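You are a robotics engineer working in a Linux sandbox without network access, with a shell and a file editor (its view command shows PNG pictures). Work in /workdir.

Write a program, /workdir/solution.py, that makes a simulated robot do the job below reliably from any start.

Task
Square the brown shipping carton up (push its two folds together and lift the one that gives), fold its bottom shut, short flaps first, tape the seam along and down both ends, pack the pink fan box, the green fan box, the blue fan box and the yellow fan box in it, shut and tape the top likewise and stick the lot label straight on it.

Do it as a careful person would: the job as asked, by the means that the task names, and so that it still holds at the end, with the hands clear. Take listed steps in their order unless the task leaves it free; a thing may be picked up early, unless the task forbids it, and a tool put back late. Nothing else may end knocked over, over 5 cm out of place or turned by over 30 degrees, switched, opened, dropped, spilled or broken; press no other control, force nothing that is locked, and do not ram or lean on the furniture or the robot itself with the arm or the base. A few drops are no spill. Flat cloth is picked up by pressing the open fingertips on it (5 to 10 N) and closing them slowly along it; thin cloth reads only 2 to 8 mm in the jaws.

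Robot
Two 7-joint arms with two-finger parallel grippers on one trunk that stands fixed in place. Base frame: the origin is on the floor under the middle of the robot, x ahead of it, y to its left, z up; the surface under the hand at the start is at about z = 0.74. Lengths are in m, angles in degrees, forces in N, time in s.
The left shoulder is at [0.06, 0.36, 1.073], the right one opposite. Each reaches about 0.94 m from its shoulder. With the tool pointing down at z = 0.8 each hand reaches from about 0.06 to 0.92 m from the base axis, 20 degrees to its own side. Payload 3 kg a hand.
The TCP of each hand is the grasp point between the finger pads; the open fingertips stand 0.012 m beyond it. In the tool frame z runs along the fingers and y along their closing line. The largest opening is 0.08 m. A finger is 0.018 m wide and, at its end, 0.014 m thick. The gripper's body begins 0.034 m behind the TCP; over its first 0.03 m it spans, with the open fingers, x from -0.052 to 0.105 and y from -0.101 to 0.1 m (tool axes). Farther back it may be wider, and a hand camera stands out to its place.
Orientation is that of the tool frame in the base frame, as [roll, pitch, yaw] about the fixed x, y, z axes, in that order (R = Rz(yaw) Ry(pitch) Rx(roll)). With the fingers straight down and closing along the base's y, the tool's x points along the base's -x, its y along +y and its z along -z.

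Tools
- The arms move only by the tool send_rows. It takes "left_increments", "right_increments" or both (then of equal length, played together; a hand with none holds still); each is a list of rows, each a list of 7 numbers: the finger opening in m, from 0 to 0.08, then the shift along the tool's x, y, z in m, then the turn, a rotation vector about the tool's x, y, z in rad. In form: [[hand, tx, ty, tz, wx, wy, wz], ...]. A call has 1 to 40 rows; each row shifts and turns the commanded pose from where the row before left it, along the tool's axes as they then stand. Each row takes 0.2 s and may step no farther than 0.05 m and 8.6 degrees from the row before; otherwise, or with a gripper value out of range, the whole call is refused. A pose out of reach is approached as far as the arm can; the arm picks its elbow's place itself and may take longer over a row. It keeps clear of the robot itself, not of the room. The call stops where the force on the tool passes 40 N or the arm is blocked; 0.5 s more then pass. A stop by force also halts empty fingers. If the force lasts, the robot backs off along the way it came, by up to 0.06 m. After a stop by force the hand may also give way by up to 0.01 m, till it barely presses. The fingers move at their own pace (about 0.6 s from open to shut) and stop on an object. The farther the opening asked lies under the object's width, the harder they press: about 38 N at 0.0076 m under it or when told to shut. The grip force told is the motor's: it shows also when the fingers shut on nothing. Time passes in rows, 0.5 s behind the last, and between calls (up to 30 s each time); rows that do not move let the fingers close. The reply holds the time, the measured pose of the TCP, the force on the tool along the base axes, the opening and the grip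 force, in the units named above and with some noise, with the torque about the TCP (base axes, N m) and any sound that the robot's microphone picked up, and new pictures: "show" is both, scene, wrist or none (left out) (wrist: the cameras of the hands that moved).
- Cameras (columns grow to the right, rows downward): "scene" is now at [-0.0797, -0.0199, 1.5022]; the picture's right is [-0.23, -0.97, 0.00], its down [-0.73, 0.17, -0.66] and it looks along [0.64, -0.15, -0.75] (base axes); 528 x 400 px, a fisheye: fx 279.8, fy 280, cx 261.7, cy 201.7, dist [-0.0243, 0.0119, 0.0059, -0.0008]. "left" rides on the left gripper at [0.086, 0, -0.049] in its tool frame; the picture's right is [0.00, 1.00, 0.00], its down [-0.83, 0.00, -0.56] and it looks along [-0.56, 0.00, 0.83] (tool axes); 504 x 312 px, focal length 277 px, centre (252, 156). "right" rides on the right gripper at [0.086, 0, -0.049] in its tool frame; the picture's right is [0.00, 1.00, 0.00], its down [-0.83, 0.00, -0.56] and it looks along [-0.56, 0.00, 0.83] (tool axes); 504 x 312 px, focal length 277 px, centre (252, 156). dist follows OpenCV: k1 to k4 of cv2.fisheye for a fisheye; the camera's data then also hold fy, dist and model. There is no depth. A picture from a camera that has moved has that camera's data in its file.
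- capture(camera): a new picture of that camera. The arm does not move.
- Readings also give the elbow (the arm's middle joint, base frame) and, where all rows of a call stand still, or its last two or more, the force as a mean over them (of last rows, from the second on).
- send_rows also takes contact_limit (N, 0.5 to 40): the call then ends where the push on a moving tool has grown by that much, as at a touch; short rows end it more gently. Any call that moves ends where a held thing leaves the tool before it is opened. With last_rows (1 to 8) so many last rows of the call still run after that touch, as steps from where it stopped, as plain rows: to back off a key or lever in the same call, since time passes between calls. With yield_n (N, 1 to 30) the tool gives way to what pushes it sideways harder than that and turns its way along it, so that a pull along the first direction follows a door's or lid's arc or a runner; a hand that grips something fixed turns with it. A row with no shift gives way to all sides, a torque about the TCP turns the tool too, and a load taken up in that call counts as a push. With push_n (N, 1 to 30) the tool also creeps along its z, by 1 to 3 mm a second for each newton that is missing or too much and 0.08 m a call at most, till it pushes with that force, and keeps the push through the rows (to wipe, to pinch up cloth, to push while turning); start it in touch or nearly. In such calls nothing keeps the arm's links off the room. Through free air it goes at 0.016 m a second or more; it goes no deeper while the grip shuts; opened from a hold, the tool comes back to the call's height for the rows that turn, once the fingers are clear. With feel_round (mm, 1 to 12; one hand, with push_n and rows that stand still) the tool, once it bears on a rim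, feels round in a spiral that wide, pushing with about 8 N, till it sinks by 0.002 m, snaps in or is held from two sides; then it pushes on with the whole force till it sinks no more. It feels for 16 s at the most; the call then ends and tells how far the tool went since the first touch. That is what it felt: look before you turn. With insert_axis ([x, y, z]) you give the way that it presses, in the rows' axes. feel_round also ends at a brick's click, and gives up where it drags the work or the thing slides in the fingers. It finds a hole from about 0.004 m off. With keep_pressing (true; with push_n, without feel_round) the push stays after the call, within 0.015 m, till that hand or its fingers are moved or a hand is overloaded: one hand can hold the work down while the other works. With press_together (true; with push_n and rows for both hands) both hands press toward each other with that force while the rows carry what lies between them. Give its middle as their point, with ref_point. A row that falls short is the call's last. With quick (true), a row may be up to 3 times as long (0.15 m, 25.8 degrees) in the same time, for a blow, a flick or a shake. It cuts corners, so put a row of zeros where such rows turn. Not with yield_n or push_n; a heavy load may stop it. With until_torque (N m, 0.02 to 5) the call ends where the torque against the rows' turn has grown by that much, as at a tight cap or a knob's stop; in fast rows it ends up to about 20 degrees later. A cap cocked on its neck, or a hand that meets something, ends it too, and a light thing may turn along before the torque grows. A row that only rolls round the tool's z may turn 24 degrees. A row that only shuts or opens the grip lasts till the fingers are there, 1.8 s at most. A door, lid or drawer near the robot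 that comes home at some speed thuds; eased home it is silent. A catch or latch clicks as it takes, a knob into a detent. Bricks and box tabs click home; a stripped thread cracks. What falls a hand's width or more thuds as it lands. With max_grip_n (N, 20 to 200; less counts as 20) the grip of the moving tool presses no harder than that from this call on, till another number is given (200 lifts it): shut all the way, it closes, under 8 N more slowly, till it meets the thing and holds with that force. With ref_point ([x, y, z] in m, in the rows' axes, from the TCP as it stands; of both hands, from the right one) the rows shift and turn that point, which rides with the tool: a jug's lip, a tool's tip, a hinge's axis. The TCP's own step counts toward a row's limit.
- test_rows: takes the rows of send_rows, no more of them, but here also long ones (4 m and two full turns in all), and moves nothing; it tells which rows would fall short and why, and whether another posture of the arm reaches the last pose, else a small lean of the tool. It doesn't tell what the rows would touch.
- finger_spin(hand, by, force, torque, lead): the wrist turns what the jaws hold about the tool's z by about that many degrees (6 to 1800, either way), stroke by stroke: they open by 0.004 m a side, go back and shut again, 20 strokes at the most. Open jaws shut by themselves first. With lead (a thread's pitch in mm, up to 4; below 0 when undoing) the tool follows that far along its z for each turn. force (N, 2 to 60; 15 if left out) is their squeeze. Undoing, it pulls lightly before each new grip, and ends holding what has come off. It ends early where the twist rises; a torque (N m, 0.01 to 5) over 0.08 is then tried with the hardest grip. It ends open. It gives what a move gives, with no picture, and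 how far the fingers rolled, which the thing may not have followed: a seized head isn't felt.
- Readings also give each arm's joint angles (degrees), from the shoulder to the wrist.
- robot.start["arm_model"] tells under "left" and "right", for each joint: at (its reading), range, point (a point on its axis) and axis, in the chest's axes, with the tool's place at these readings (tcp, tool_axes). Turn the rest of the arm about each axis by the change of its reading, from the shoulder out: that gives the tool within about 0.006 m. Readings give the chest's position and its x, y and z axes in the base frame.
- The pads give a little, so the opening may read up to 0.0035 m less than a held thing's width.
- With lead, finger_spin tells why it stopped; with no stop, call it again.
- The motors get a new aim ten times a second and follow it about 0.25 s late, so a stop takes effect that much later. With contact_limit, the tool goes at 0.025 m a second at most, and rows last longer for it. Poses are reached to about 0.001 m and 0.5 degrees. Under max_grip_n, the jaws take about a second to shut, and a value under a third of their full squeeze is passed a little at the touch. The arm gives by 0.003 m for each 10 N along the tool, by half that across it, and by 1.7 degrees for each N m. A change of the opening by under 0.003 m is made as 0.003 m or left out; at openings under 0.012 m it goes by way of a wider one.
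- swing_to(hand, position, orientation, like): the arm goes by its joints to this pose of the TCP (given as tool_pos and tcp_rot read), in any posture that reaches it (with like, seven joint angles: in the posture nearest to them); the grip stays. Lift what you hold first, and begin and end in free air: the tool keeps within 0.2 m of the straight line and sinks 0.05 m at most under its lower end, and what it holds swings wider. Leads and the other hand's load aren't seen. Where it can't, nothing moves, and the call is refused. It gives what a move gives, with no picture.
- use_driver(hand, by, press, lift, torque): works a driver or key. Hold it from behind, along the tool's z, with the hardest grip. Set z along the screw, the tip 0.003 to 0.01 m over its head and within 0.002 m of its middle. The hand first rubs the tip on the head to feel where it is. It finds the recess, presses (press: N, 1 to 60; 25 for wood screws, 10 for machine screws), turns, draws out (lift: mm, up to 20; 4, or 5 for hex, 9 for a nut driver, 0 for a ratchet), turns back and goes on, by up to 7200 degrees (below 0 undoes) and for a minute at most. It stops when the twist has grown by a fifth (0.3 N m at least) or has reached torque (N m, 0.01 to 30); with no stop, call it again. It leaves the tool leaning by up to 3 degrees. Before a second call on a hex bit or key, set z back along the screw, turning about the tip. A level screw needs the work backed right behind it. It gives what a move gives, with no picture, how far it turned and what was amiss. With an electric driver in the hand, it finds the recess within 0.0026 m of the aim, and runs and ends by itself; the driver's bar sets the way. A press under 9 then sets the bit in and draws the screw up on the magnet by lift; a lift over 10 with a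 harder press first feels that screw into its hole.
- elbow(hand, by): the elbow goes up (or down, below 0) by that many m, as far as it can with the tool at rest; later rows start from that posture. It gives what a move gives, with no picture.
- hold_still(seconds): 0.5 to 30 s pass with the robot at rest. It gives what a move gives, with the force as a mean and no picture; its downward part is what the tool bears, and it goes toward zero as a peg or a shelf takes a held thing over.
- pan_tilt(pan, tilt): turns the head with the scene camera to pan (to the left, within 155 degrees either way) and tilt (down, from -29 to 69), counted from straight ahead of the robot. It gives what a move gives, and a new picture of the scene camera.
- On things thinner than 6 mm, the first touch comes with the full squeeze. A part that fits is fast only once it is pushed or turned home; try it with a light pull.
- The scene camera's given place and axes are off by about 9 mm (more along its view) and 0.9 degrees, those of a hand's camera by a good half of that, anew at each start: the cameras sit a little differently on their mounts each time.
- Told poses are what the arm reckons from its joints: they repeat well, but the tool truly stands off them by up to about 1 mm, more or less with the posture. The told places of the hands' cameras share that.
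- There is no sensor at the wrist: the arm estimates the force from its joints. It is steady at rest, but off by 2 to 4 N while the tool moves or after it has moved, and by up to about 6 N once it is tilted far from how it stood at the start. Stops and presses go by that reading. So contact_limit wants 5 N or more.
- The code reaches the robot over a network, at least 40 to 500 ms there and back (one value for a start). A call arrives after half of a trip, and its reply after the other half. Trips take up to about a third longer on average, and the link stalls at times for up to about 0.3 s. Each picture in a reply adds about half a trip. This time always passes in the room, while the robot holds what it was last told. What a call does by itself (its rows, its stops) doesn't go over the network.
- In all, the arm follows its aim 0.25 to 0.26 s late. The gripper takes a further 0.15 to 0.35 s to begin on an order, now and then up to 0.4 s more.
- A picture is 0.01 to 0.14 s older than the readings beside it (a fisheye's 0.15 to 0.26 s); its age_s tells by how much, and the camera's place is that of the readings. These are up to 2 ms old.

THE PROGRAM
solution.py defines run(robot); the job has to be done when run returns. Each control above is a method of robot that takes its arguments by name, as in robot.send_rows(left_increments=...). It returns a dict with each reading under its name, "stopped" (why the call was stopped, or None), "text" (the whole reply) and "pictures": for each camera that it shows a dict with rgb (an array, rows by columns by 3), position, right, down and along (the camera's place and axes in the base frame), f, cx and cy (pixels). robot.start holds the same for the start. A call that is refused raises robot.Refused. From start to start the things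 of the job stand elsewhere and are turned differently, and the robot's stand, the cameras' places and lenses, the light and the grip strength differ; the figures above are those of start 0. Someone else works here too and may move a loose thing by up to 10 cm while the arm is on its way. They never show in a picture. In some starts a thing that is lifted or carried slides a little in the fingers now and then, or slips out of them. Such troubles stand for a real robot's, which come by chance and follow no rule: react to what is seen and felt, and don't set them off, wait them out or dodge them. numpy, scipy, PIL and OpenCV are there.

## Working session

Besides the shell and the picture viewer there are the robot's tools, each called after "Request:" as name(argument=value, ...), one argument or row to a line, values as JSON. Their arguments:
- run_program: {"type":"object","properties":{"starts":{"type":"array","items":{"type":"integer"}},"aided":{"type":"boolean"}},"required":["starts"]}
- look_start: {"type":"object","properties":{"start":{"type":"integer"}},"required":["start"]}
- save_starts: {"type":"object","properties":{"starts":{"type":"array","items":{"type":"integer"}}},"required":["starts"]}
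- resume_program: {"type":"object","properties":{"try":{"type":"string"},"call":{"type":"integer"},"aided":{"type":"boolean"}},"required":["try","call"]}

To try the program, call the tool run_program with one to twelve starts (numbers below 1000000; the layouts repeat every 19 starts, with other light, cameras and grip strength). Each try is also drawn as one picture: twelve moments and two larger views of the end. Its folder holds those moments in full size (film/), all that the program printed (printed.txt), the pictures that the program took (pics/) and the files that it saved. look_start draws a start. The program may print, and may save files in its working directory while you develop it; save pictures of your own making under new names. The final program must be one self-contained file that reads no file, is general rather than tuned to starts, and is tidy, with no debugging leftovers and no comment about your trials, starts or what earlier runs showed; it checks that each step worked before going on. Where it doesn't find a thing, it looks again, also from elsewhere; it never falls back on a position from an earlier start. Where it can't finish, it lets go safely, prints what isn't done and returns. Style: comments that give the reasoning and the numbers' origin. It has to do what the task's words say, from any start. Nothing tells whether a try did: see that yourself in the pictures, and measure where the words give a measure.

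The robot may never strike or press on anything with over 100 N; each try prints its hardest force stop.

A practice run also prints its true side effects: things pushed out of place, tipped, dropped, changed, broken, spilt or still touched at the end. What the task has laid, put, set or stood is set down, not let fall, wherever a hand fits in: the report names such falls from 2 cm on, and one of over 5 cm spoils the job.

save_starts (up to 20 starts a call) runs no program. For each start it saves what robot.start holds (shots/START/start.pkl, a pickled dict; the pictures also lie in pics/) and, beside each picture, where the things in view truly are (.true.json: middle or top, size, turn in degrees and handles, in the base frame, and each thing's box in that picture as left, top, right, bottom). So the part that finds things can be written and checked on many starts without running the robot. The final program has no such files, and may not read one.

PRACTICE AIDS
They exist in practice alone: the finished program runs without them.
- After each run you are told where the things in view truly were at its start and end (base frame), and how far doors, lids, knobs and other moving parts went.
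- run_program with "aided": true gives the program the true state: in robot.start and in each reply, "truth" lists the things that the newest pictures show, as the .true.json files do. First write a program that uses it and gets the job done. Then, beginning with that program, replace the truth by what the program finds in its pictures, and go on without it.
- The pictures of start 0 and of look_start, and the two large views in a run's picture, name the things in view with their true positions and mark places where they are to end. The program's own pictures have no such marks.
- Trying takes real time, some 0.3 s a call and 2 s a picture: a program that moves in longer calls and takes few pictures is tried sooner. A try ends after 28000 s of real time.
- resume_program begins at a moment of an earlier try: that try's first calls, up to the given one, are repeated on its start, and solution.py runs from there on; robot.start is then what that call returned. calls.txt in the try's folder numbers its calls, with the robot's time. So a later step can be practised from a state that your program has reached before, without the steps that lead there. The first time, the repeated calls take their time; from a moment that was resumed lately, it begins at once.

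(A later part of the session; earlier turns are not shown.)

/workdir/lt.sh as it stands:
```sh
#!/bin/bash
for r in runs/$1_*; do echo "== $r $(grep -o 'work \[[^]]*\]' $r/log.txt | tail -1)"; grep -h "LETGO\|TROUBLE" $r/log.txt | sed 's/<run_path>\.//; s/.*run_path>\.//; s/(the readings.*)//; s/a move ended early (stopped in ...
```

```bash
cd /workdir; ./lt.sh 131 | uniq | cut -c1-170
```

```text
== runs/131_start102 work [ 0.538 -0.2   75.   ]
LETGO Dropped: row 4 (right hand): the held thing left the tool ['tape:2310', 'tape_from_left:2268', 'move:548']
== runs/131_start110 work [ 0.598 -0.16  85.   ]
LETGO Dropped: row 25 (right hand): the held thing left the tool ['tape:2310', 'tape_from_right:2289', 'move:548']
LETGO Trouble: there is no room for the fingers at the tape gun ['tape:2295', 'recover_gun:2168', 'free_gun:2150']
TROUBLE there is no room for the fingers at the tape gun
== runs/131_start114 work [ 0.57 -0.18 80.  ]
LETGO Dropped: row 12 (right hand): the held thing left the tool ['tape:2310', 'tape_from_left:2268', 'move:548']
LETGO un_path>.Trouble: row 21 (right hand): passed its limit at 56 N  ['tape:2295', 'recover_gun:2173', 'return_gun:2199']
LETGO Trouble: the tape gun was not found ['tape:2295', 'recover_gun:2161', 'find_fallen_gun:2589']
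TROUBLE the tape gun was not found
== runs/131_start115 work [ 0.488 -0.16  80.   ]
== runs/131_start116 work [ 0.598 -0.16  90.   ]
LETGO FellShort: a move ended early (right hand out of reach, approached as far as the arm can) ['stick_label:2442', 'move:548']
TROUBLE a move ended early (right hand out of reach, approached as far as the arm can)
== runs/131_start119 work [ 0.598 -0.16  85.   ]
== runs/131_start122 work [ 0.5696 -0.18   80.    ]
LETGO Trouble: row 5 (left hand): passed its limit at 40 N  ['pack:2339', 'move_box:1834', 'slide_box:1819']
== runs/131_start124 
LETGO Trouble: the green fan box could not be picked up ['square_up:1891', 'make_room:1876', 'clear_away:1851']
TROUBLE the green fan box could not be picked up
== runs/131_start130 work [ 0.45 -0.1  90.  ]
LETGO Trouble: the carton is not where it was ['square_up:1891', 'make_room:1883', 'drag:1860']
LETGO Trouble: the flat carton could not be brought to a free place ['square_up:1891', 'make_room:1884']
LETGO FellShort: a move ended early (left hand out of reach, approached as far as the arm can) ['tape:2310', 'tape_from_right:2283', 'hold_carton:2237']
TROUBLE a move ended early (left hand out of reach, approached as far as the arm can)
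== runs/131_start131 work [ 0.548 -0.2   85.   ]
LETGO NoRoom: there is no room for a finger on a fan box ['pack:2339', 'move_box:1834', 'slide_box:1817']
TROUBLE there is no room for a finger on a fan box
== runs/131_start42 work [ 0.5  -0.18 85.  ]
LETGO Dropped: row 5 (right hand): the held thing left the tool ['tape:2302', 'measure_hold:2182', 'fly:1626']
LETGO Dropped: row 23 (right hand): the held thing left the tool ['tape:2310', 'tape_from_right:2289', 'move:548']
LETGO un_path>.Trouble: row 20 (right hand): passed its limit at 49 N  ['tape:2295', 'recover_gun:2173', 'return_gun:2199']
TROUBLE row 16 (right hand): passed its limit at 44 N 
== runs/131_start50 work [ 0.518 -0.18  80.   ]
LETGO FellShort: a move ended early (left hand out of reach, approached as far as the arm can) ['stick_label:2436', 'peel_label:2392', 'fly:1626']
TROUBLE a move ended early (left hand out of reach, approached as far as the arm can)
```

```bash
cd /workdir && ./lt.sh 131 | cut -c1-260 | head -100
```

```text
== runs/131_start102 work [ 0.538 -0.2   75.   ]
LETGO Dropped: row 4 (right hand): the held thing left the tool ['tape:2310', 'tape_from_left:2268', 'move:548']
== runs/131_start110 work [ 0.598 -0.16  85.   ]
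LETGO Dropped: row 25 (right hand): the held thing left the tool ['tape:2310', 'tape_from_right:2289', 'move:548']
LETGO Trouble: there is no room for the fingers at the tape gun ['tape:2295', 'recover_gun:2168', 'free_gun:2150']
LETGO Trouble: there is no room for the fingers at the tape gun ['tape:2295', 'recover_gun:2168', 'free_gun:2150']
LETGO Trouble: there is no room for the fingers at the tape gun ['tape:2295', 'recover_gun:2168', 'free_gun:2150']
TROUBLE there is no room for the fingers at the tape gun
== runs/131_start114 work [ 0.57 -0.18 80.  ]
LETGO Dropped: row 12 (right hand): the held thing left the tool ['tape:2310', 'tape_from_left:2268', 'move:548']
LETGO un_path>.Trouble: row 21 (right hand): passed its limit at 56 N  ['tape:2295', 'recover_gun:2173', 'return_gun:2199']
LETGO Trouble: the tape gun was not found ['tape:2295', 'recover_gun:2161', 'find_fallen_gun:2589']
LETGO Trouble: the tape gun was not found ['tape:2295', 'recover_gun:2161', 'find_fallen_gun:2589']
TROUBLE the tape gun was not found
== runs/131_start115 work [ 0.488 -0.16  80.   ]
== runs/131_start116 work [ 0.598 -0.16  90.   ]
LETGO FellShort: a move ended early (right hand out of reach, approached as far as the arm can) ['stick_label:2442', 'move:548']
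LETGO FellShort: a move ended early (right hand out of reach, approached as far as the arm can) ['stick_label:2442', 'move:548']
LETGO FellShort: a move ended early (right hand out of reach, approached as far as the arm can) ['stick_label:2442', 'move:548']
LETGO FellShort: a move ended early (right hand out of reach, approached as far as the arm can) ['stick_label:2442', 'move:548']
TROUBLE a move ended early (right hand out of reach, approached as far as the arm can)
== runs/131_start119 work [ 0.598 -0.16  85.   ]
== runs/131_start122 work [ 0.5696 -0.18   80.    ]
LETGO Trouble: row 5 (left hand): passed its limit at 40 N  ['pack:2339', 'move_box:1834', 'slide_box:1819']
LETGO Trouble: row 5 (left hand): passed its limit at 40 N  ['pack:2339', 'move_box:1834', 'slide_box:1819']
== runs/131_start124 
LETGO Trouble: the green fan box could not be picked up ['square_up:1891', 'make_room:1876', 'clear_away:1851']
LETGO Trouble: the green fan box could not be picked up ['square_up:1891', 'make_room:1876', 'clear_away:1851']
LETGO Trouble: the green fan box could not be picked up ['square_up:1891', 'make_room:1876', 'clear_away:1851']
LETGO Trouble: the green fan box could not be picked up ['square_up:1891', 'make_room:1876', 'clear_away:1851']
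TROUBLE the green fan box could not be picked up
== runs/131_start130 work [ 0.45 -0.1  90.  ]
LETGO Trouble: the carton is not where it was ['square_up:1891', 'make_room:1883', 'drag:1860']
LETGO Trouble: the flat carton could not be brought to a free place ['square_up:1891', 'make_room:1884']
LETGO FellShort: a move ended early (left hand out of reach, approached as far as the arm can) ['tape:2310', 'tape_from_right:2283', 'hold_carton:2237']
LETGO FellShort: a move ended early (left hand out of reach, approached as far as the arm can) ['tape:2310', 'tape_from_right:2283', 'hold_carton:2237']
LETGO FellShort: a move ended early (left hand out of reach, approached as far as the arm can) ['tape:2310', 'tape_from_right:2283', 'hold_carton:2237']
LETGO FellShort: a move ended early (left hand out of reach, approached as far as the arm can) ['tape:2310', 'tape_from_right:2283', 'hold_carton:2237']
TROUBLE a move ended early (left hand out of reach, approached as far as the arm can)
== runs/131_start131 work [ 0.548 -0.2   85.   ]
LETGO NoRoom: there is no room for a finger on a fan box ['pack:2339', 'move_box:1834', 'slide_box:1817']
LETGO NoRoom: there is no room for a finger on a fan box ['pack:2339', 'move_box:1834', 'slide_box:1817']
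LETGO NoRoom: there is no room for a finger on a fan box ['pack:2339', 'move_box:1834', 'slide_box:1817']
LETGO NoRoom: there is no room for a finger on a fan box ['pack:2339', 'move_box:1834', 'slide_box:1817']
TROUBLE there is no room for a finger on a fan box
== runs/131_start42 work [ 0.5  -0.18 85.  ]
LETGO Dropped: row 5 (right hand): the held thing left the tool ['tape:2302', 'measure_hold:2182', 'fly:1626']
LETGO Dropped: row 23 (right hand): the held thing left the tool ['tape:2310', 'tape_from_right:2289', 'move:548']
LETGO un_path>.Trouble: row 20 (right hand): passed its limit at 49 N  ['tape:2295', 'recover_gun:2173', 'return_gun:2199']
TROUBLE row 16 (right hand): passed its limit at 44 N 
== runs/131_start50 work [ 0.518 -0.18  80.   ]
LETGO FellShort: a move ended early (left hand out of reach, approached as far as the arm can) ['stick_label:2436', 'peel_label:2392', 'fly:1626']
LETGO FellShort: a move ended early (left hand out of reach, approached as far as the arm can) ['stick_label:2436', 'peel_label:2392', 'fly:1626']
LETGO FellShort: a move ended early (left hand out of reach, approached as far as the arm can) ['stick_label:2436', 'peel_label:2392', 'fly:1626']
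LETGO FellShort: a move ended early (left hand out of reach, approached as far as the arm can) ['stick_label:2436', 'peel_label:2392', 'fly:1626']
TROUBLE a move ended early (left hand out of reach, approached as far as the arm can)
```

```bash
cd /workdir && wc -l src/*.py && grep -n "^def \|^class \|^    def " src/f_plan.py src/g_job.py src/e_poses.py | cut -c1-150
```

```text
   200 src/a_base.py
   226 src/b_vision.py
   172 src/c_rig.py
   257 src/d_things.py
   305 src/e_poses.py
   377 src/f_plan.py
   945 src/g_job.py
  2482 total
src/f_plan.py:10:def feeder_blocks(label):
src/f_plan.py:14:def leaflet_blocks(leaflet):
src/f_plan.py:18:def gun_blocks(gun):
src/f_plan.py:23:def table_block(table):
src/f_plan.py:27:def box_block(box):
src/f_plan.py:31:def carton_block(spot, stance, top=None):
src/f_plan.py:39:def gap(spheres, blocks):
src/f_plan.py:48:def rims(quads):
src/f_plan.py:54:def filled(use):
src/f_plan.py:66:def trials(uses, blocks, room=ROOM):
src/f_plan.py:72:class NoRoom(Trouble):
src/f_plan.py:76:def best_of(candidates, tried, what, least=0.0):
src/f_plan.py:94:def depth_on(table, point):
src/f_plan.py:100:def turn_uses(turn, start, goal, tilt):
src/f_plan.py:112:def work_uses(work):
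src/f_plan.py:140:def nose_use(work):
src/f_plan.py:147:def flat_rims(spot):
src/f_plan.py:151:def squaring_uses(spot, work):
src/f_plan.py:161:def spots_near(spot, table, depths, lefts, headings, per_degree):
src/f_plan.py:168:def plan_work(table, label, blocks):
src/f_plan.py:173:    def tried(work):
src/f_plan.py:183:def drag_uses(start, goal, offset):
src/f_plan.py:187:def plan_press(start, goal, table, blocks):
src/f_plan.py:189:    def tried(offset):
src/f_plan.py:200:def plan_drag(start, goal, table, blocks):
src/f_plan.py:204:    def tried(way):
src/f_plan.py:215:def plan_squaring(flat, work, table, blocks):
src/f_plan.py:217:    def tried(spot):
src/f_plan.py:225:def carrying_uses(spot, stance, tilt):
src/f_plan.py:230:def carrying_trials(start, goal, stance, tilt, blocks):
src/f_plan.py:237:def plan_labelling(carton, label, table, blocks):
src/f_plan.py:239:    def tried(candidate):
src/f_plan.py:252:def grip_trials(box, grip, blocks):
src/f_plan.py:258:def plan_grip(box, grips, blocks):
src/f_plan.py:262:def plan_slide(box, table, blocks):
src/f_plan.py:266:    def tried(shift):
src/f_plan.py:277:def plan_box_place(box, grip, taken, table, blocks):
src/f_plan.py:279:    def tried(spot):
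src/f_plan.py:292:def righting_uses(way):
src/f_plan.py:297:def rightings(gun):
src/f_plan.py:302:def righting_trials(way, table, blocks):
src/f_plan.py:307:def plan_righting(gun, table, blocks):
src/f_plan.py:311:def on_edge(gun):
src/f_plan.py:315:def gap_to_gun(spheres, gun):
src/f_plan.py:320:def plan_making_way(gun, carton, stance, table, blocks):
src/f_plan.py:327:    def tried_tilt(tilt):
src/f_plan.py:330:    def tried(spot):
src/f_plan.py:340:def plan_toppling(gun, table, blocks):
src/f_plan.py:344:    def tried(candidate):
src/f_plan.py:356:def plan_shove(gun, table, blocks):
src/f_plan.py:362:    def beside(angle, yaw, lean):
src/f_plan.py:366:    def tried(candidate):
src/g_job.py:12:def apart(spot, other):
src/g_job.py:17:def aligned(spot, like):
src/g_job.py:22:def within_reach(hand, pose):
src/g_job.py:29:def joints_for(hand, pose, wrist=None):
src/g_job.py:37:def both(make, *keys):
src/g_job.py:42:def found(thing, share=0.5):
src/g_job.py:47:class Job:
src/g_job.py:48:    def __init__(self, robot):
src/g_job.py:60:    def swing(self, **goals):
src/g_job.py:70:    def glide(self, step=0.04, **poses):
src/g_job.py:78:    def rise(self, *hands, to=CLEAR_Z):
src/g_job.py:83:    def fly(self, over=CLEAR_Z, wrist=None, **paths):
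src/g_job.py:91:    def carry(self, hand, pose, over=CLEAR_Z):
src/g_job.py:104:    def park(self, *hands):
src/g_job.py:109:    def let_go(self):
src/g_job.py:127:    def outlooks(self, views=VIEWS):
src/g_job.py:137:    def locate(self, what, finder, pictures=()):
src/g_job.py:148:    def locate_box(self, colour, pictures=()):
src/g_job.py:154:    def refit(self, thing, *cameras, steps=(0.02, 0.02, 10), variants=((),)):
src/g_job.py:164:    def still_there(self, thing, *cameras):
src/g_job.py:169:    def survey(self):
src/g_job.py:187:    def carton_shape(self):
src/g_job.py:192:    def measure(self):
src/g_job.py:212:    def confirm(self):
src/g_job.py:221:    def fixed_blocks(self):
src/g_job.py:225:    def blocks_around(self, colour=None):
src/g_job.py:230:    def pick_box(self, colour, choose):
src/g_job.py:254:    def carry_box(self, pose):
src/g_job.py:262:    def set_box_down(self, spot, grip):
src/g_job.py:272:    def return_box(self, spot, grip):
src/g_job.py:278:    def slide_box(self, colour):
src/g_job.py:284:    def move_box(self, colour, taken):
src/g_job.py:301:    def locate_boxes(self):
src/g_job.py:306:    def clear_away(self, *uses):
src/g_job.py:317:    def drag(self, goal, offset):
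src/g_job.py:331:    def make_room(self):
src/g_job.py:351:    def square_up(self):
src/g_job.py:364:    def raise_fold(self, bend):
src/g_job.py:393:    def at_ends(self, point, roll, tilt, *keys):
src/g_job.py:397:    def clasp(self, point, roll, tilt):
src/g_job.py:408:    def unclasp(self, point, tilt):
src/g_job.py:414:    def turn(self, turn):
src/g_job.py:435:    def carry_carton(self, goal, tilt=25):
src/g_job.py:444:    def fetch(self):
src/g_job.py:451:    def fold_short_flaps(self):
src/g_job.py:470:    def long_flap_path(self, side, *keys):
src/g_job.py:473:    def reach_long_flaps(self, angles):
src/g_job.py:485:    def release_long_flaps(self):
src/g_job.py:496:    def fold_long_flaps(self):
src/g_job.py:502:    def fold_short_top_flaps(self):
src/g_job.py:531:    def fold_long_top_flaps(self):
src/g_job.py:542:    def sight_gun(self):
src/g_job.py:557:    def take_gun(self, way):
src/g_job.py:572:    def pick_gun(self):
src/g_job.py:586:    def shove_gun(self, gun):
src/g_job.py:594:    def topple_gun(self, gun):
src/g_job.py:602:    def make_way(self, gun):
src/g_job.py:608:    def free_gun(self, gun):
src/g_job.py:615:    def recover_gun(self):
src/g_job.py:641:    def measure_hold(self):
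src/g_job.py:654:    def return_gun(self):
src/g_job.py:671:    def withdraw_gun(self):
src/g_job.py:681:    def follow_carton(self, *cameras):
src/g_job.py:691:    def hold_carton(self, along):
src/g_job.py:704:    def release_carton(self, height=0.02):
src/g_job.py:710:    def start_strip(self, turn):
src/g_job.py:728:    def tape_from_left(self):
src/g_job.py:741:    def tape_from_right(self):
src/g_job.py:754:    def tape(self):
src/g_job.py:781:    def packed(self):
src/g_job.py:789:    def pack(self, colour):
src/g_job.py:807:    def lay_in(self, colour, grip, side, along, pushed_to):
src/g_job.py:843:    def sight_label(self):
src/g_job.py:850:    def peel_label(self):
src/g_job.py:874:    def lay_label(self):
src/g_job.py:896:    def stick_label(self):
src/g_job.py:913:    def attempt(self, step):
src/g_job.py:926:    def steps(self):
src/g_job.py:937:def run(robot):
src/e_poses.py:12:def gaze(target, yaw, distance, lean=0):
src/e_poses.py:18:def watching(side, spot, height=0.87):
src/e_poses.py:23:def dragging(start, goal, share, height, offset=(0, 0)):
src/e_poses.py:35:def at_fold(side, spot, along, height, lean, flank):
src/e_poses.py:45:def lower_wall(angle):
src/e_poses.py:50:def leaning_over(spot, angle, radius=0.1695):
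src/e_poses.py:59:def raising(side, spot, angle, squeeze, up=0.0):
src/e_poses.py:78:def at_end(side, point, azimuth, roll, half, tilt=6):
src/e_poses.py:90:class Turn(NamedTuple):
src/e_poses.py:105:def landing(turn, work):
src/e_poses.py:109:def turn_grips(turn, start, goal):
src/e_poses.py:120:def inside(spot, z, along, across=0.027, roll=0, opening=None):
src/e_poses.py:126:def on_short_flap(side, spot, inward, height):
src/e_poses.py:131:def at_corner(side, spot, inward, height, across, roll, opening=0.08, far=False):
src/e_poses.py:140:def on_long_flap(side, spot, stance, angle, radius=0.062, off=0.0):
src/e_poses.py:153:def holding(spot, stance, along, angle, off=0.0):
src/e_poses.py:165:def standing_by(spot, stance):
src/e_poses.py:185:def gun_holding(hold):
src/e_poses.py:189:def pivoting(spot, hold, pitch):
src/e_poses.py:194:    def hand(pitch, share):
src/e_poses.py:202:def rolling(spot, stance, hold, along, height, pitch, push=0):
src/e_poses.py:212:def righting(gun, pitch):
src/e_poses.py:214:    def nose_height(R):
src/e_poses.py:227:def waiting(work):
src/e_poses.py:232:def showing(work):
src/e_poses.py:239:def gun_approach(spot, stance, hold):
src/e_poses.py:248:def gun_turning(work, hold):
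src/e_poses.py:253:def up_the_end(spot, stance, hold, grip):
src/e_poses.py:273:def on_box(spot, grip):
src/e_poses.py:278:def box_holding(values):
src/e_poses.py:283:def with_label(tip, direction, slope, opening):
src/e_poses.py:288:def peeling(label, pulled, opening=0.0):
src/e_poses.py:298:def laying(spot, along, height, opening=0.0):
src/e_poses.py:303:def dabbing(spot, along, height, lean=25):
```

```bash
cd /workdir && cat src/f_plan.py
```

```text
# ---------------------------------------------------------------- planning where to work
# A `block` (spot, low corner, high corner) is something to keep clear of. A trial gives a score: 1 or more is at ease,
# 0 or less is impossible.

ROOM, MARGIN = 0.012, 8  # distance from things and from a joint's limit that count as at ease


def feeder_blocks(label):
    return [(label, (-0.028, -0.062, TABLE), (0.087, 0.062, LABEL_Z)), (label, (*-LABEL_HALF, 0.808), (*LABEL_HALF, LABEL_Z))]


def leaflet_blocks(leaflet):
    return [(leaflet, (0.026 * i, -0.21, TABLE), (0.2, 0.21, TABLE + 0.053 * (i + 1))) for i in range(5)]


def gun_blocks(gun):
    return [(gun, (-0.153, -0.028, TABLE), (0, -0.004, 0.785)), (gun, (-0.02, -0.045, TABLE), (0.092, 0.066, 0.798)),
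            (gun, (0.06, -0.064, TABLE), (0.156, 0.02, 0.798))]


def table_block(table):
    return table, (0, -TABLE_WIDTH, 0.7), (1, 0, TABLE - 0.002)


def box_block(box):
    return box, (*-BOX_HALF[:2], TABLE), (*BOX_HALF[:2], TABLE + 2 * BOX_HALF[2])


def carton_block(spot, stance, top=None):
    if stance is None:
        return spot, (-FLAT_HALF_LENGTH, -FLAT_HALF_WIDTH, TABLE), (FLAT_HALF_LENGTH, FLAT_HALF_WIDTH, TABLE + 0.013)
    half_width = HALF_WALL + FLAP if stance.on_wall else HALF_WIDTH
    top = top or stance.height + (HALF_WIDTH if stance.on_wall else HALF_WALL + FLAP)
    return spot, (-HALF_LENGTH, -half_width, TABLE), (HALF_LENGTH, half_width, top)


def gap(spheres, blocks):
    least = 1.0
    for spot, low, high in blocks:
        local = (spheres[:, :3] - [spot[0], spot[1], 0]) @ rot(Z, spot[2])
        beyond = np.maximum(low - local, local - high)
        least = min(least, (np.linalg.norm(np.maximum(beyond, 0), axis=1) + np.minimum(beyond.max(1), 0) - spheres[:, 3]).min())
    return least


def rims(quads):
    """Points along the edges of quads, as spheres without size."""
    points = quads[:, :, None] + (np.roll(quads, -1, 1) - quads)[:, :, None] * np.arange(8)[:, None] / 8
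    return np.pad(points.reshape(-1, 3), ((0, 0), (0, 1)))


def filled(use):
    """The spheres that a use of space fills, and the ease of reaching it. A use is (hand, pose) or spheres."""
    if isinstance(use, np.ndarray):
        return use, 1
    hand, pose = use
    joints, margin = posture(hand, pose.position, pose.R)
    spheres = hand_spheres(pose.position, pose.R, 0.08 if pose.opening is None else pose.opening)
    # With the hand's back nearer than 0.29 to the shoulder's axis, the elbow folds to its limit on the way down.
    ease = min(margin / MARGIN, (math.dist(pose.carrying(-TOOL_LENGTH * Z)[:2], SHOULDER[hand][:2]) - 0.28) / 0.02)
    return spheres if joints is None else np.concatenate([spheres, arm_spheres(hand, joints)]), ease


def trials(uses, blocks, room=ROOM):
    for use in uses:
        spheres, ease = filled(use)
        yield min(ease, gap(spheres, blocks) / room)


class NoRoom(Trouble):
    """No candidate passes its trials."""


def best_of(candidates, tried, what, least=0.0):
    """The first candidate that is at ease in all its trials, or else the one whose worst trial is best."""
    best, best_score = None, least
    for candidate in candidates:
        score = 1
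        for trial in tried(candidate):
            score = min(score, trial)
            if score <= best_score:
                break
        else:
            best, best_score = candidate, score
            if score == 1:
                break
    if best is None:
        raise NoRoom(f"there is no room for {what}")
    return best


def depth_on(table, point):
    """How far a point lies inside the table's front and left edges."""
    ahead, left, _ = (np.append(point[:2], 0) - axes(table)[0]) @ rot(Z, table[2])
    return min(ahead, -left)


def turn_uses(turn, start, goal, tilt):
    first, last = turn_grips(turn, start, goal)
    for hand, side in SIDE.items():
        for half in (0.118, 0.145):
            yield hand, at_end(side, last, goal[2], 0, half, tilt)
            yield hand, at_end(side, first, start[2], -90, half)
        yield hand, at_end(side, np.append(last[:2], CLEAR_Z), goal[2], 0, 0.19)
        yield hand, at_end(side, np.append(first[:2], CLEAR_Z), start[2], -90, 0.19)
    for stance, spot in ((turn.before, start), (turn.after, goal)):
        yield rims(made_up(stance, spot).quads())


def work_uses(work):
    """The outermost poses of all that is done at the work spot, but for the label."""
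    for side in (-1, 1):
        yield "left", inside(work, 0.783, side * 0.027, roll=side * 13, opening=0.066)
        yield "left", inside(work, 0.88, side * 0.014, roll=side * 13, opening=0.066)
    yield "left", inside(work, 1.0, 0)
    for turn, following in zip(TURNS[::-1], TURNS[-2::-1]):
        yield from turn_uses(turn, landing(following, work), landing(turn, work), turn.tilt)
    for hand, side in SIDE.items():
        yield hand, at_corner(side, work, 0.024, -0.008, 0.023, -43, 0.02)
        yield hand, at_corner(side, work, 0.024, 0.004, 0.045, -7, 0.064, True)
        yield hand, at_corner(side, work, -0.015, 0.05, 0.023, -25)
        yield hand, on_short_flap(side, work, -0.02, 0.17)
        for stance in LEVELS:
            yield hand, on_long_flap(side, work, stance, 0, off=0.02).moved(Z * 0.1)
            yield hand, on_long_flap(side, work, stance, 84, 0.047)
    yield from showing(work).items()
    for stance in LEVELS:
        for pose in (holding(work, stance, -0.075, 90), holding(work, stance, 0.06, 90), standing_by(work, stance)):
            yield "left", pose
        for pose in gun_approach(work, stance, NOMINAL_HOLD) + gun_turning(work, NOMINAL_HOLD):
            yield "right", pose
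        yield "right", rolling(work, stance, NOMINAL_HOLD, -0.114, ON_SEAM, -55)
        for turn in (0, 180):
            for pose in up_the_end(shifted(work, 0, 0, turn), stance, NOMINAL_HOLD, 30)[1::4]:
                yield "right", pose


def nose_use(work):
    """The gun's nose and roll where the top strips begin."""
    middle, e, _ = axes(work, LEVELS[UPRIGHT][2] - CLIMB[0][0])
    return np.array([(*(middle + side * e * out + Z * up), radius) for side in (1, -1)
                     for out, up, radius in ((0.17, 0.02, 0.04), (0.22, 0.1, 0.056))])


def flat_rims(spot):
    return rims(place(FLAT_CARTON[[5, 17]], spot))


def squaring_uses(spot, work):
    yield flat_rims(spot)
    for (hand, side), key in itertools.product(SIDE.items(), ((RAISED, 0.002), (0, -0.008))):
        yield hand, raising(side, spot, *key)
    yield "right", leaning_over(spot, 135)
    tube = shifted(spot, lower_wall(RAISED))
    yield from turn_uses(TURNS[0], tube, work, TURNS[0].tilt)
    yield rims(made_up(TUBE, shifted(tube, 0.075), skew=-45).quads())


def spots_near(spot, table, depths, lefts, headings, per_degree):
    """Spots at some depths on the table, the nearest to a wished one first."""
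    spots = [np.array([table[0] + depth - (y - table[1]) * math.tan(math.radians(table[2])), y, angle])
             for depth in depths for y in lefts for angle in headings]
    return sorted(spots, key=lambda other: np.linalg.norm((other - spot) * [1, 1, per_degree]))


def plan_work(table, label, blocks):
    """Where the carton is folded, packed and taped.

    Turned a little to the right, both arms reach round it best; but the gun, 0.2 from its middle, should be well over the table.
    """
    def tried(work):
        yield (depth_on(table, work) - 0.089) / 0.02
        yield gap(nose_use(work), feeder_blocks(label)) / ROOM
        yield from trials(work_uses(work), blocks)

    spots = spots_near((0.52, -0.2, 70), table, np.arange(0.11, 0.22, 0.02), np.arange(-0.26, -0.03, 0.02), range(65, 91, 5), 0.005)
    spots.sort(key=lambda work: max(0, math.ceil((0.11 - depth_on(table, shifted(work, -0.2))) / 0.02)))
    return best_of(spots, tried, "the work")


def drag_uses(start, goal, offset):
    return [use for share in (0, 1, 0.5) for use in dragging(start, goal, share, TABLE, offset).items()]


def plan_press(start, goal, table, blocks):
    """The offset nearest to the flat carton's middle at which both hands reach it all the way."""
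    def tried(offset):
        uses = drag_uses(start, goal, offset)
        for _, pose in uses[:2]:
            yield ([FLAT_HALF_LENGTH, FLAT_HALF_WIDTH] - abs((pose.position - axes(start)[0]) @ rot(Z, start[2]))[:2]).min() / 0.035
        yield min(depth_on(table, pose.position) for _, pose in uses) / 0.03
        yield from trials(uses, blocks)

    offsets = itertools.product(np.arange(-5, 6) * 0.025, np.arange(-4, 5) * 0.025)
    return best_of(sorted(offsets, key=np.linalg.norm), tried, "the hands on the flat carton")


def plan_drag(start, goal, table, blocks):
    """The spots through which the flat carton is dragged: straight, or by way of one where it has room to turn."""
    leeway = min(ROOM, gap(flat_rims(start), blocks) - 0.002)

    def tried(way):
        for a, b in zip(way, way[1:]):
            for share in np.linspace(0.1, 1, 10):
                yield (gap(flat_rims(a + (b - a) * share), blocks) - leeway) / 0.002 + 1
                yield min(depth_on(table, pose.position) for pose in dragging(a, b, share, TABLE).values()) / 0.03

    turning = [shifted((*start[:2], 0), x, y, start[2]) for x in np.arange(-0.16, 0.1, 0.02) for y in np.arange(-0.1, 0.11, 0.02)]
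    turning.sort(key=lambda via: np.linalg.norm((via - start)[:2]) + np.linalg.norm((via - goal)[:2]))
    return best_of([[start, goal]] + [[start, via, goal] for via in turning], tried, "dragging the carton")


def plan_squaring(flat, work, table, blocks):
    """The spot nearest to the flat carton at which it can be squared up and then taken between the hands."""
    def tried(spot):
        yield (depth_on(table, spot) - 0.08) / 0.02
        yield from trials(squaring_uses(spot, work), blocks)

    spots = spots_near(flat, table, np.arange(0.1, 0.26, 0.02), np.arange(-0.36, 0, 0.02), range(65, 101, 5), 0.002)
    return best_of([flat, *spots] if 65 <= flat[2] <= 100 else spots, tried, "squaring the carton")


def carrying_uses(spot, stance, tilt):
    for (hand, side), (lift, half) in itertools.product(SIDE.items(), ((0, 0.145), (0, CLASPED), (0.1, 0.16))):
        yield hand, at_end(side, axes(spot, stance.height + CARRY_UP + lift)[0], spot[2], 0, half, tilt)


def carrying_trials(start, goal, stance, tilt, blocks):
    for share in (1, 0, 0.5, 0.25, 0.75):
        spot = start + (goal - start) * share
        yield gap(rims(made_up(stance, spot).quads()), blocks) / ROOM if share else 1
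        yield from trials(carrying_uses(spot, stance, tilt), blocks)


def plan_labelling(carton, label, table, blocks):
    """The spot nearest to the shut carton at which it leaves the hand room to come at the label, and the tilt to carry it with."""
    def tried(candidate):
        spot, tilt = candidate
        yield (depth_on(table, spot) - 0.085) / 0.02
        yield from trials([("left", peeling(label, pulled, 0.04)) for pulled in (-0.035, 0)], [carton_block(spot, UPRIGHT, 0.845)], 0.04)
        yield from trials([("left", laying(spot, 0.042, 0.18)), ("left", laying(spot, 0.032, 0.035)),
                           ("left", laying(spot, 0.09, 0.04)), ("right", dabbing(spot, -0.052, 0))], blocks)
        if spot is not carton:
            yield from carrying_trials(carton, spot, UPRIGHT, tilt, blocks)

    spots = spots_near(carton, table, np.arange(0.105, 0.24, 0.02), np.arange(-0.44, 0.2, 0.02), [carton[2]], 0)
    return best_of(itertools.product([carton, *spots], (25, 35, 45)), tried, "labelling the carton")


def grip_trials(box, grip, blocks):
    pose = on_box(box, grip)
    yield from trials([("left", pose), ("left", pose.raised(0.92))], blocks + [box_block(box)], 0.008)
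    yield gap(rims(place(FAN_BOX, box) + Z * 0.05), blocks) / 0.002  # it may lie under the label


def plan_grip(box, grips, blocks):
    return best_of(grips, lambda grip: grip_trials(box, grip, blocks), "the fingers at a fan box", least=0.45)


def plan_slide(box, table, blocks):
    """For a box that the fingers cannot get round: a fingertip's pose on it, and a shift that brings it into the open."""
    leeway = min(0.004, gap(rims(place(FAN_BOX, box)), blocks) - 0.002)

    def tried(shift):
        for share in (1, 0.25, 0.5, 0.75):
            yield (gap(rims(place(FAN_BOX, box + shift * share)), blocks) - leeway) / 0.002 + 1
        yield min(depth_on(table, corner) for corner in place(FAN_BOX[4], box + shift)) / 0.02
        yield max(min(grip_trials(box + shift, grip, blocks)) for grip in OTHER_GRIPS[:8])

    shift = best_of([heading(a) * way for way in (0.03, 0.05, 0.07, 0.1) for a in range(0, 360, 20)], tried, "sliding a fan box")
    poses = [tip_at(np.append(box[:2], 0.775), down(yaw, lean), 0.0) for lean in (0, 15) for yaw in range(0, 360, 30)]
    return best_of(poses, lambda pose: trials([("left", pose), ("left", pose.moved(shift))], blocks, 0.008), "a finger on a fan box"), shift


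def plan_box_place(box, grip, taken, table, blocks):
    """A place for a box that is clear of the spheres `taken` and where it can be picked up for packing."""
    def tried(spot):
        yield min(depth_on(table, corner) for corner in place(FAN_BOX[4], spot)) / 0.02
        yield gap(taken, [box_block(spot)]) / 0.03
        yield gap(rims(place(FAN_BOX, spot)), blocks) / 0.045
        yield from grip_trials(spot, grip, blocks)
        yield from grip_trials(spot, PACKING_GRIPS[grip[0] // 180], blocks)

    spots = [np.array([x, y, angle + grip[0]]) for x in np.arange(0.36, 0.82, 0.03) for y in np.arange(-0.1, 0.5, 0.03)
             for angle in (0, 90, -90, 180)]
    spots.sort(key=lambda spot: np.linalg.norm((spot - box)[:2]) + 0.0005 * abs(wrap(spot[2] - box[2])))
    return best_of(spots, tried, "a box")


def righting_uses(way):
    first = way[0].opened(0.05)
    return [("right", pose) for pose in (first, first.moved(-0.08 * first.R[:, 2]), *way[3::3])]


def rightings(gun):
    """The ways to stand a fallen gun on its nose, the most upright grip first."""
    return sorted((righting(gun, pitch) for pitch in range(0, 171, 10)), key=lambda way: way[0].R[2, 2])


def righting_trials(way, table, blocks):
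    yield -way[0].R[2, 2] / cosd(45)
    yield from trials(righting_uses(way), [*blocks, table_block(table)], 0.008)


def plan_righting(gun, table, blocks):
    return best_of(rightings(gun), partial(righting_trials, table=table, blocks=blocks), "the fingers at the tape gun", least=0.8)


def on_edge(gun):
    return abs(gun.R[2, 2]) < 0.5


def gap_to_gun(spheres, gun):
    """For a gun that lies any way up."""
    return gap(np.column_stack([(spheres[:, :3] - gun.position) @ gun.R + Z * GUN_Z, spheres[:, 3]]), gun_blocks((0, 0, 0)))


def plan_making_way(gun, carton, stance, table, blocks):
    """Where to carry the carton to get at a gun that has fallen beside it, and the hands' tilt that clears the gun."""
    uses = [rims(gun.carrying(GUN)) + [0, 0, 0, 0.08]] if on_edge(gun) else righting_uses(plan_righting(gun, table, blocks))

    if min(trials(uses, [carton_block(carton, stance)], 0.025)) >= 1:
        raise NoRoom("the carton is not in the way")

    def tried_tilt(tilt):
        return [min(ease, gap_to_gun(spheres, gun) / 0.01) for spheres, ease in map(filled, carrying_uses(carton, stance, tilt))]

    def tried(spot):
        yield (depth_on(table, spot) - 0.089) / 0.02
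        yield from trials(uses, [carton_block(spot, stance)], 0.025)
        yield from carrying_trials(carton, spot, stance, tilt, blocks)

    tilt = best_of((25, 35, 45), tried_tilt, "the hands at the carton", least=0.3)
    spots = spots_near(carton, table, np.arange(0.11, 0.2, 0.02), carton[1] + np.arange(0.04, 0.28, 0.02), [carton[2]], 0)
    return best_of(spots, tried, "the carton", least=0.3), tilt


def plan_toppling(gun, table, blocks):
    """For a gun that stands on edge: the shut fingers' pose on top of its roll, and their way that lays it over."""
    top = gun.carrying(ROLL) + Z * 0.054

    def tried(candidate):
        pose, shift = candidate
        yield depth_on(table, top + shift) / 0.05
        yield gap(rims(gun.carrying(GUN) + shift), blocks) / ROOM
        yield from trials([("right", pose.moved(way)) for way in (0, Z * 0.1, shift + pose.R[:, 2] * 0.04)], blocks, 0.008)

    # Towards its side plate, it lands the right way up.
    ways = itertools.product(bearing(gun.R[:, 2]) + np.array([180, 0]), (0, 15, -15, 30, -30), (0, 180, 90, -90))
    return best_of([(tip_at(top, down(angle + yaw, lean), 0.0), heading(angle) * 0.08) for angle, lean, yaw in ways],
                   tried, "the fingers at the tape gun")


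def plan_shove(gun, table, blocks):
    """For a fallen gun that cannot be gripped: the open fingers' pose beside its roll, and their way that pushes it free."""
    roll, body = gun.carrying(ROLL), rims(gun.carrying(GUN))
    leeway = min(0.004, gap(body, blocks) - 0.004)
    tip = np.append(roll[:2], TABLE + 0.018)

    def beside(angle, yaw, lean):
        poses = [tip_at(tip - heading(angle) * out, down(angle + yaw, lean), 0.035) for out in np.arange(0.04, 0.22, 0.01)]
        return next((pose for pose in poses if min(gap_to_gun(hand_spheres(*pose.moved(Z * up)), gun) for up in (0, 0.04)) > 0.01), poses[-1])

    def tried(candidate):
        pose, shift, travel = candidate
        yield depth_on(table, roll + shift) / 0.1
        for share in (1, 0.25, 0.5, 0.75):
            yield (gap(body + np.append(shift * share, 0), blocks) - leeway) / 0.004 + 1
        yield from trials([("right", pose.moved(way)) for way in (0, Z * 0.1, travel)], blocks, 0.008)
        yield max(min(righting_trials(way, table, blocks)) for way in rightings(gun.moved(shift))[:5])

    starts = [(beside(angle, *hand), heading(angle)) for hand in itertools.product((0, 180), (0, 25, -25)) for angle in range(0, 360, 20)]
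    # The fingers come down up to 0.04 short of the gun.
    candidates = [(pose, ahead * way, ahead * (way + 0.04)) for way in (0.07, 0.11, 0.15) for pose, ahead in starts]
    return best_of(candidates, tried, "the fingers at the tape gun")[::2]
```

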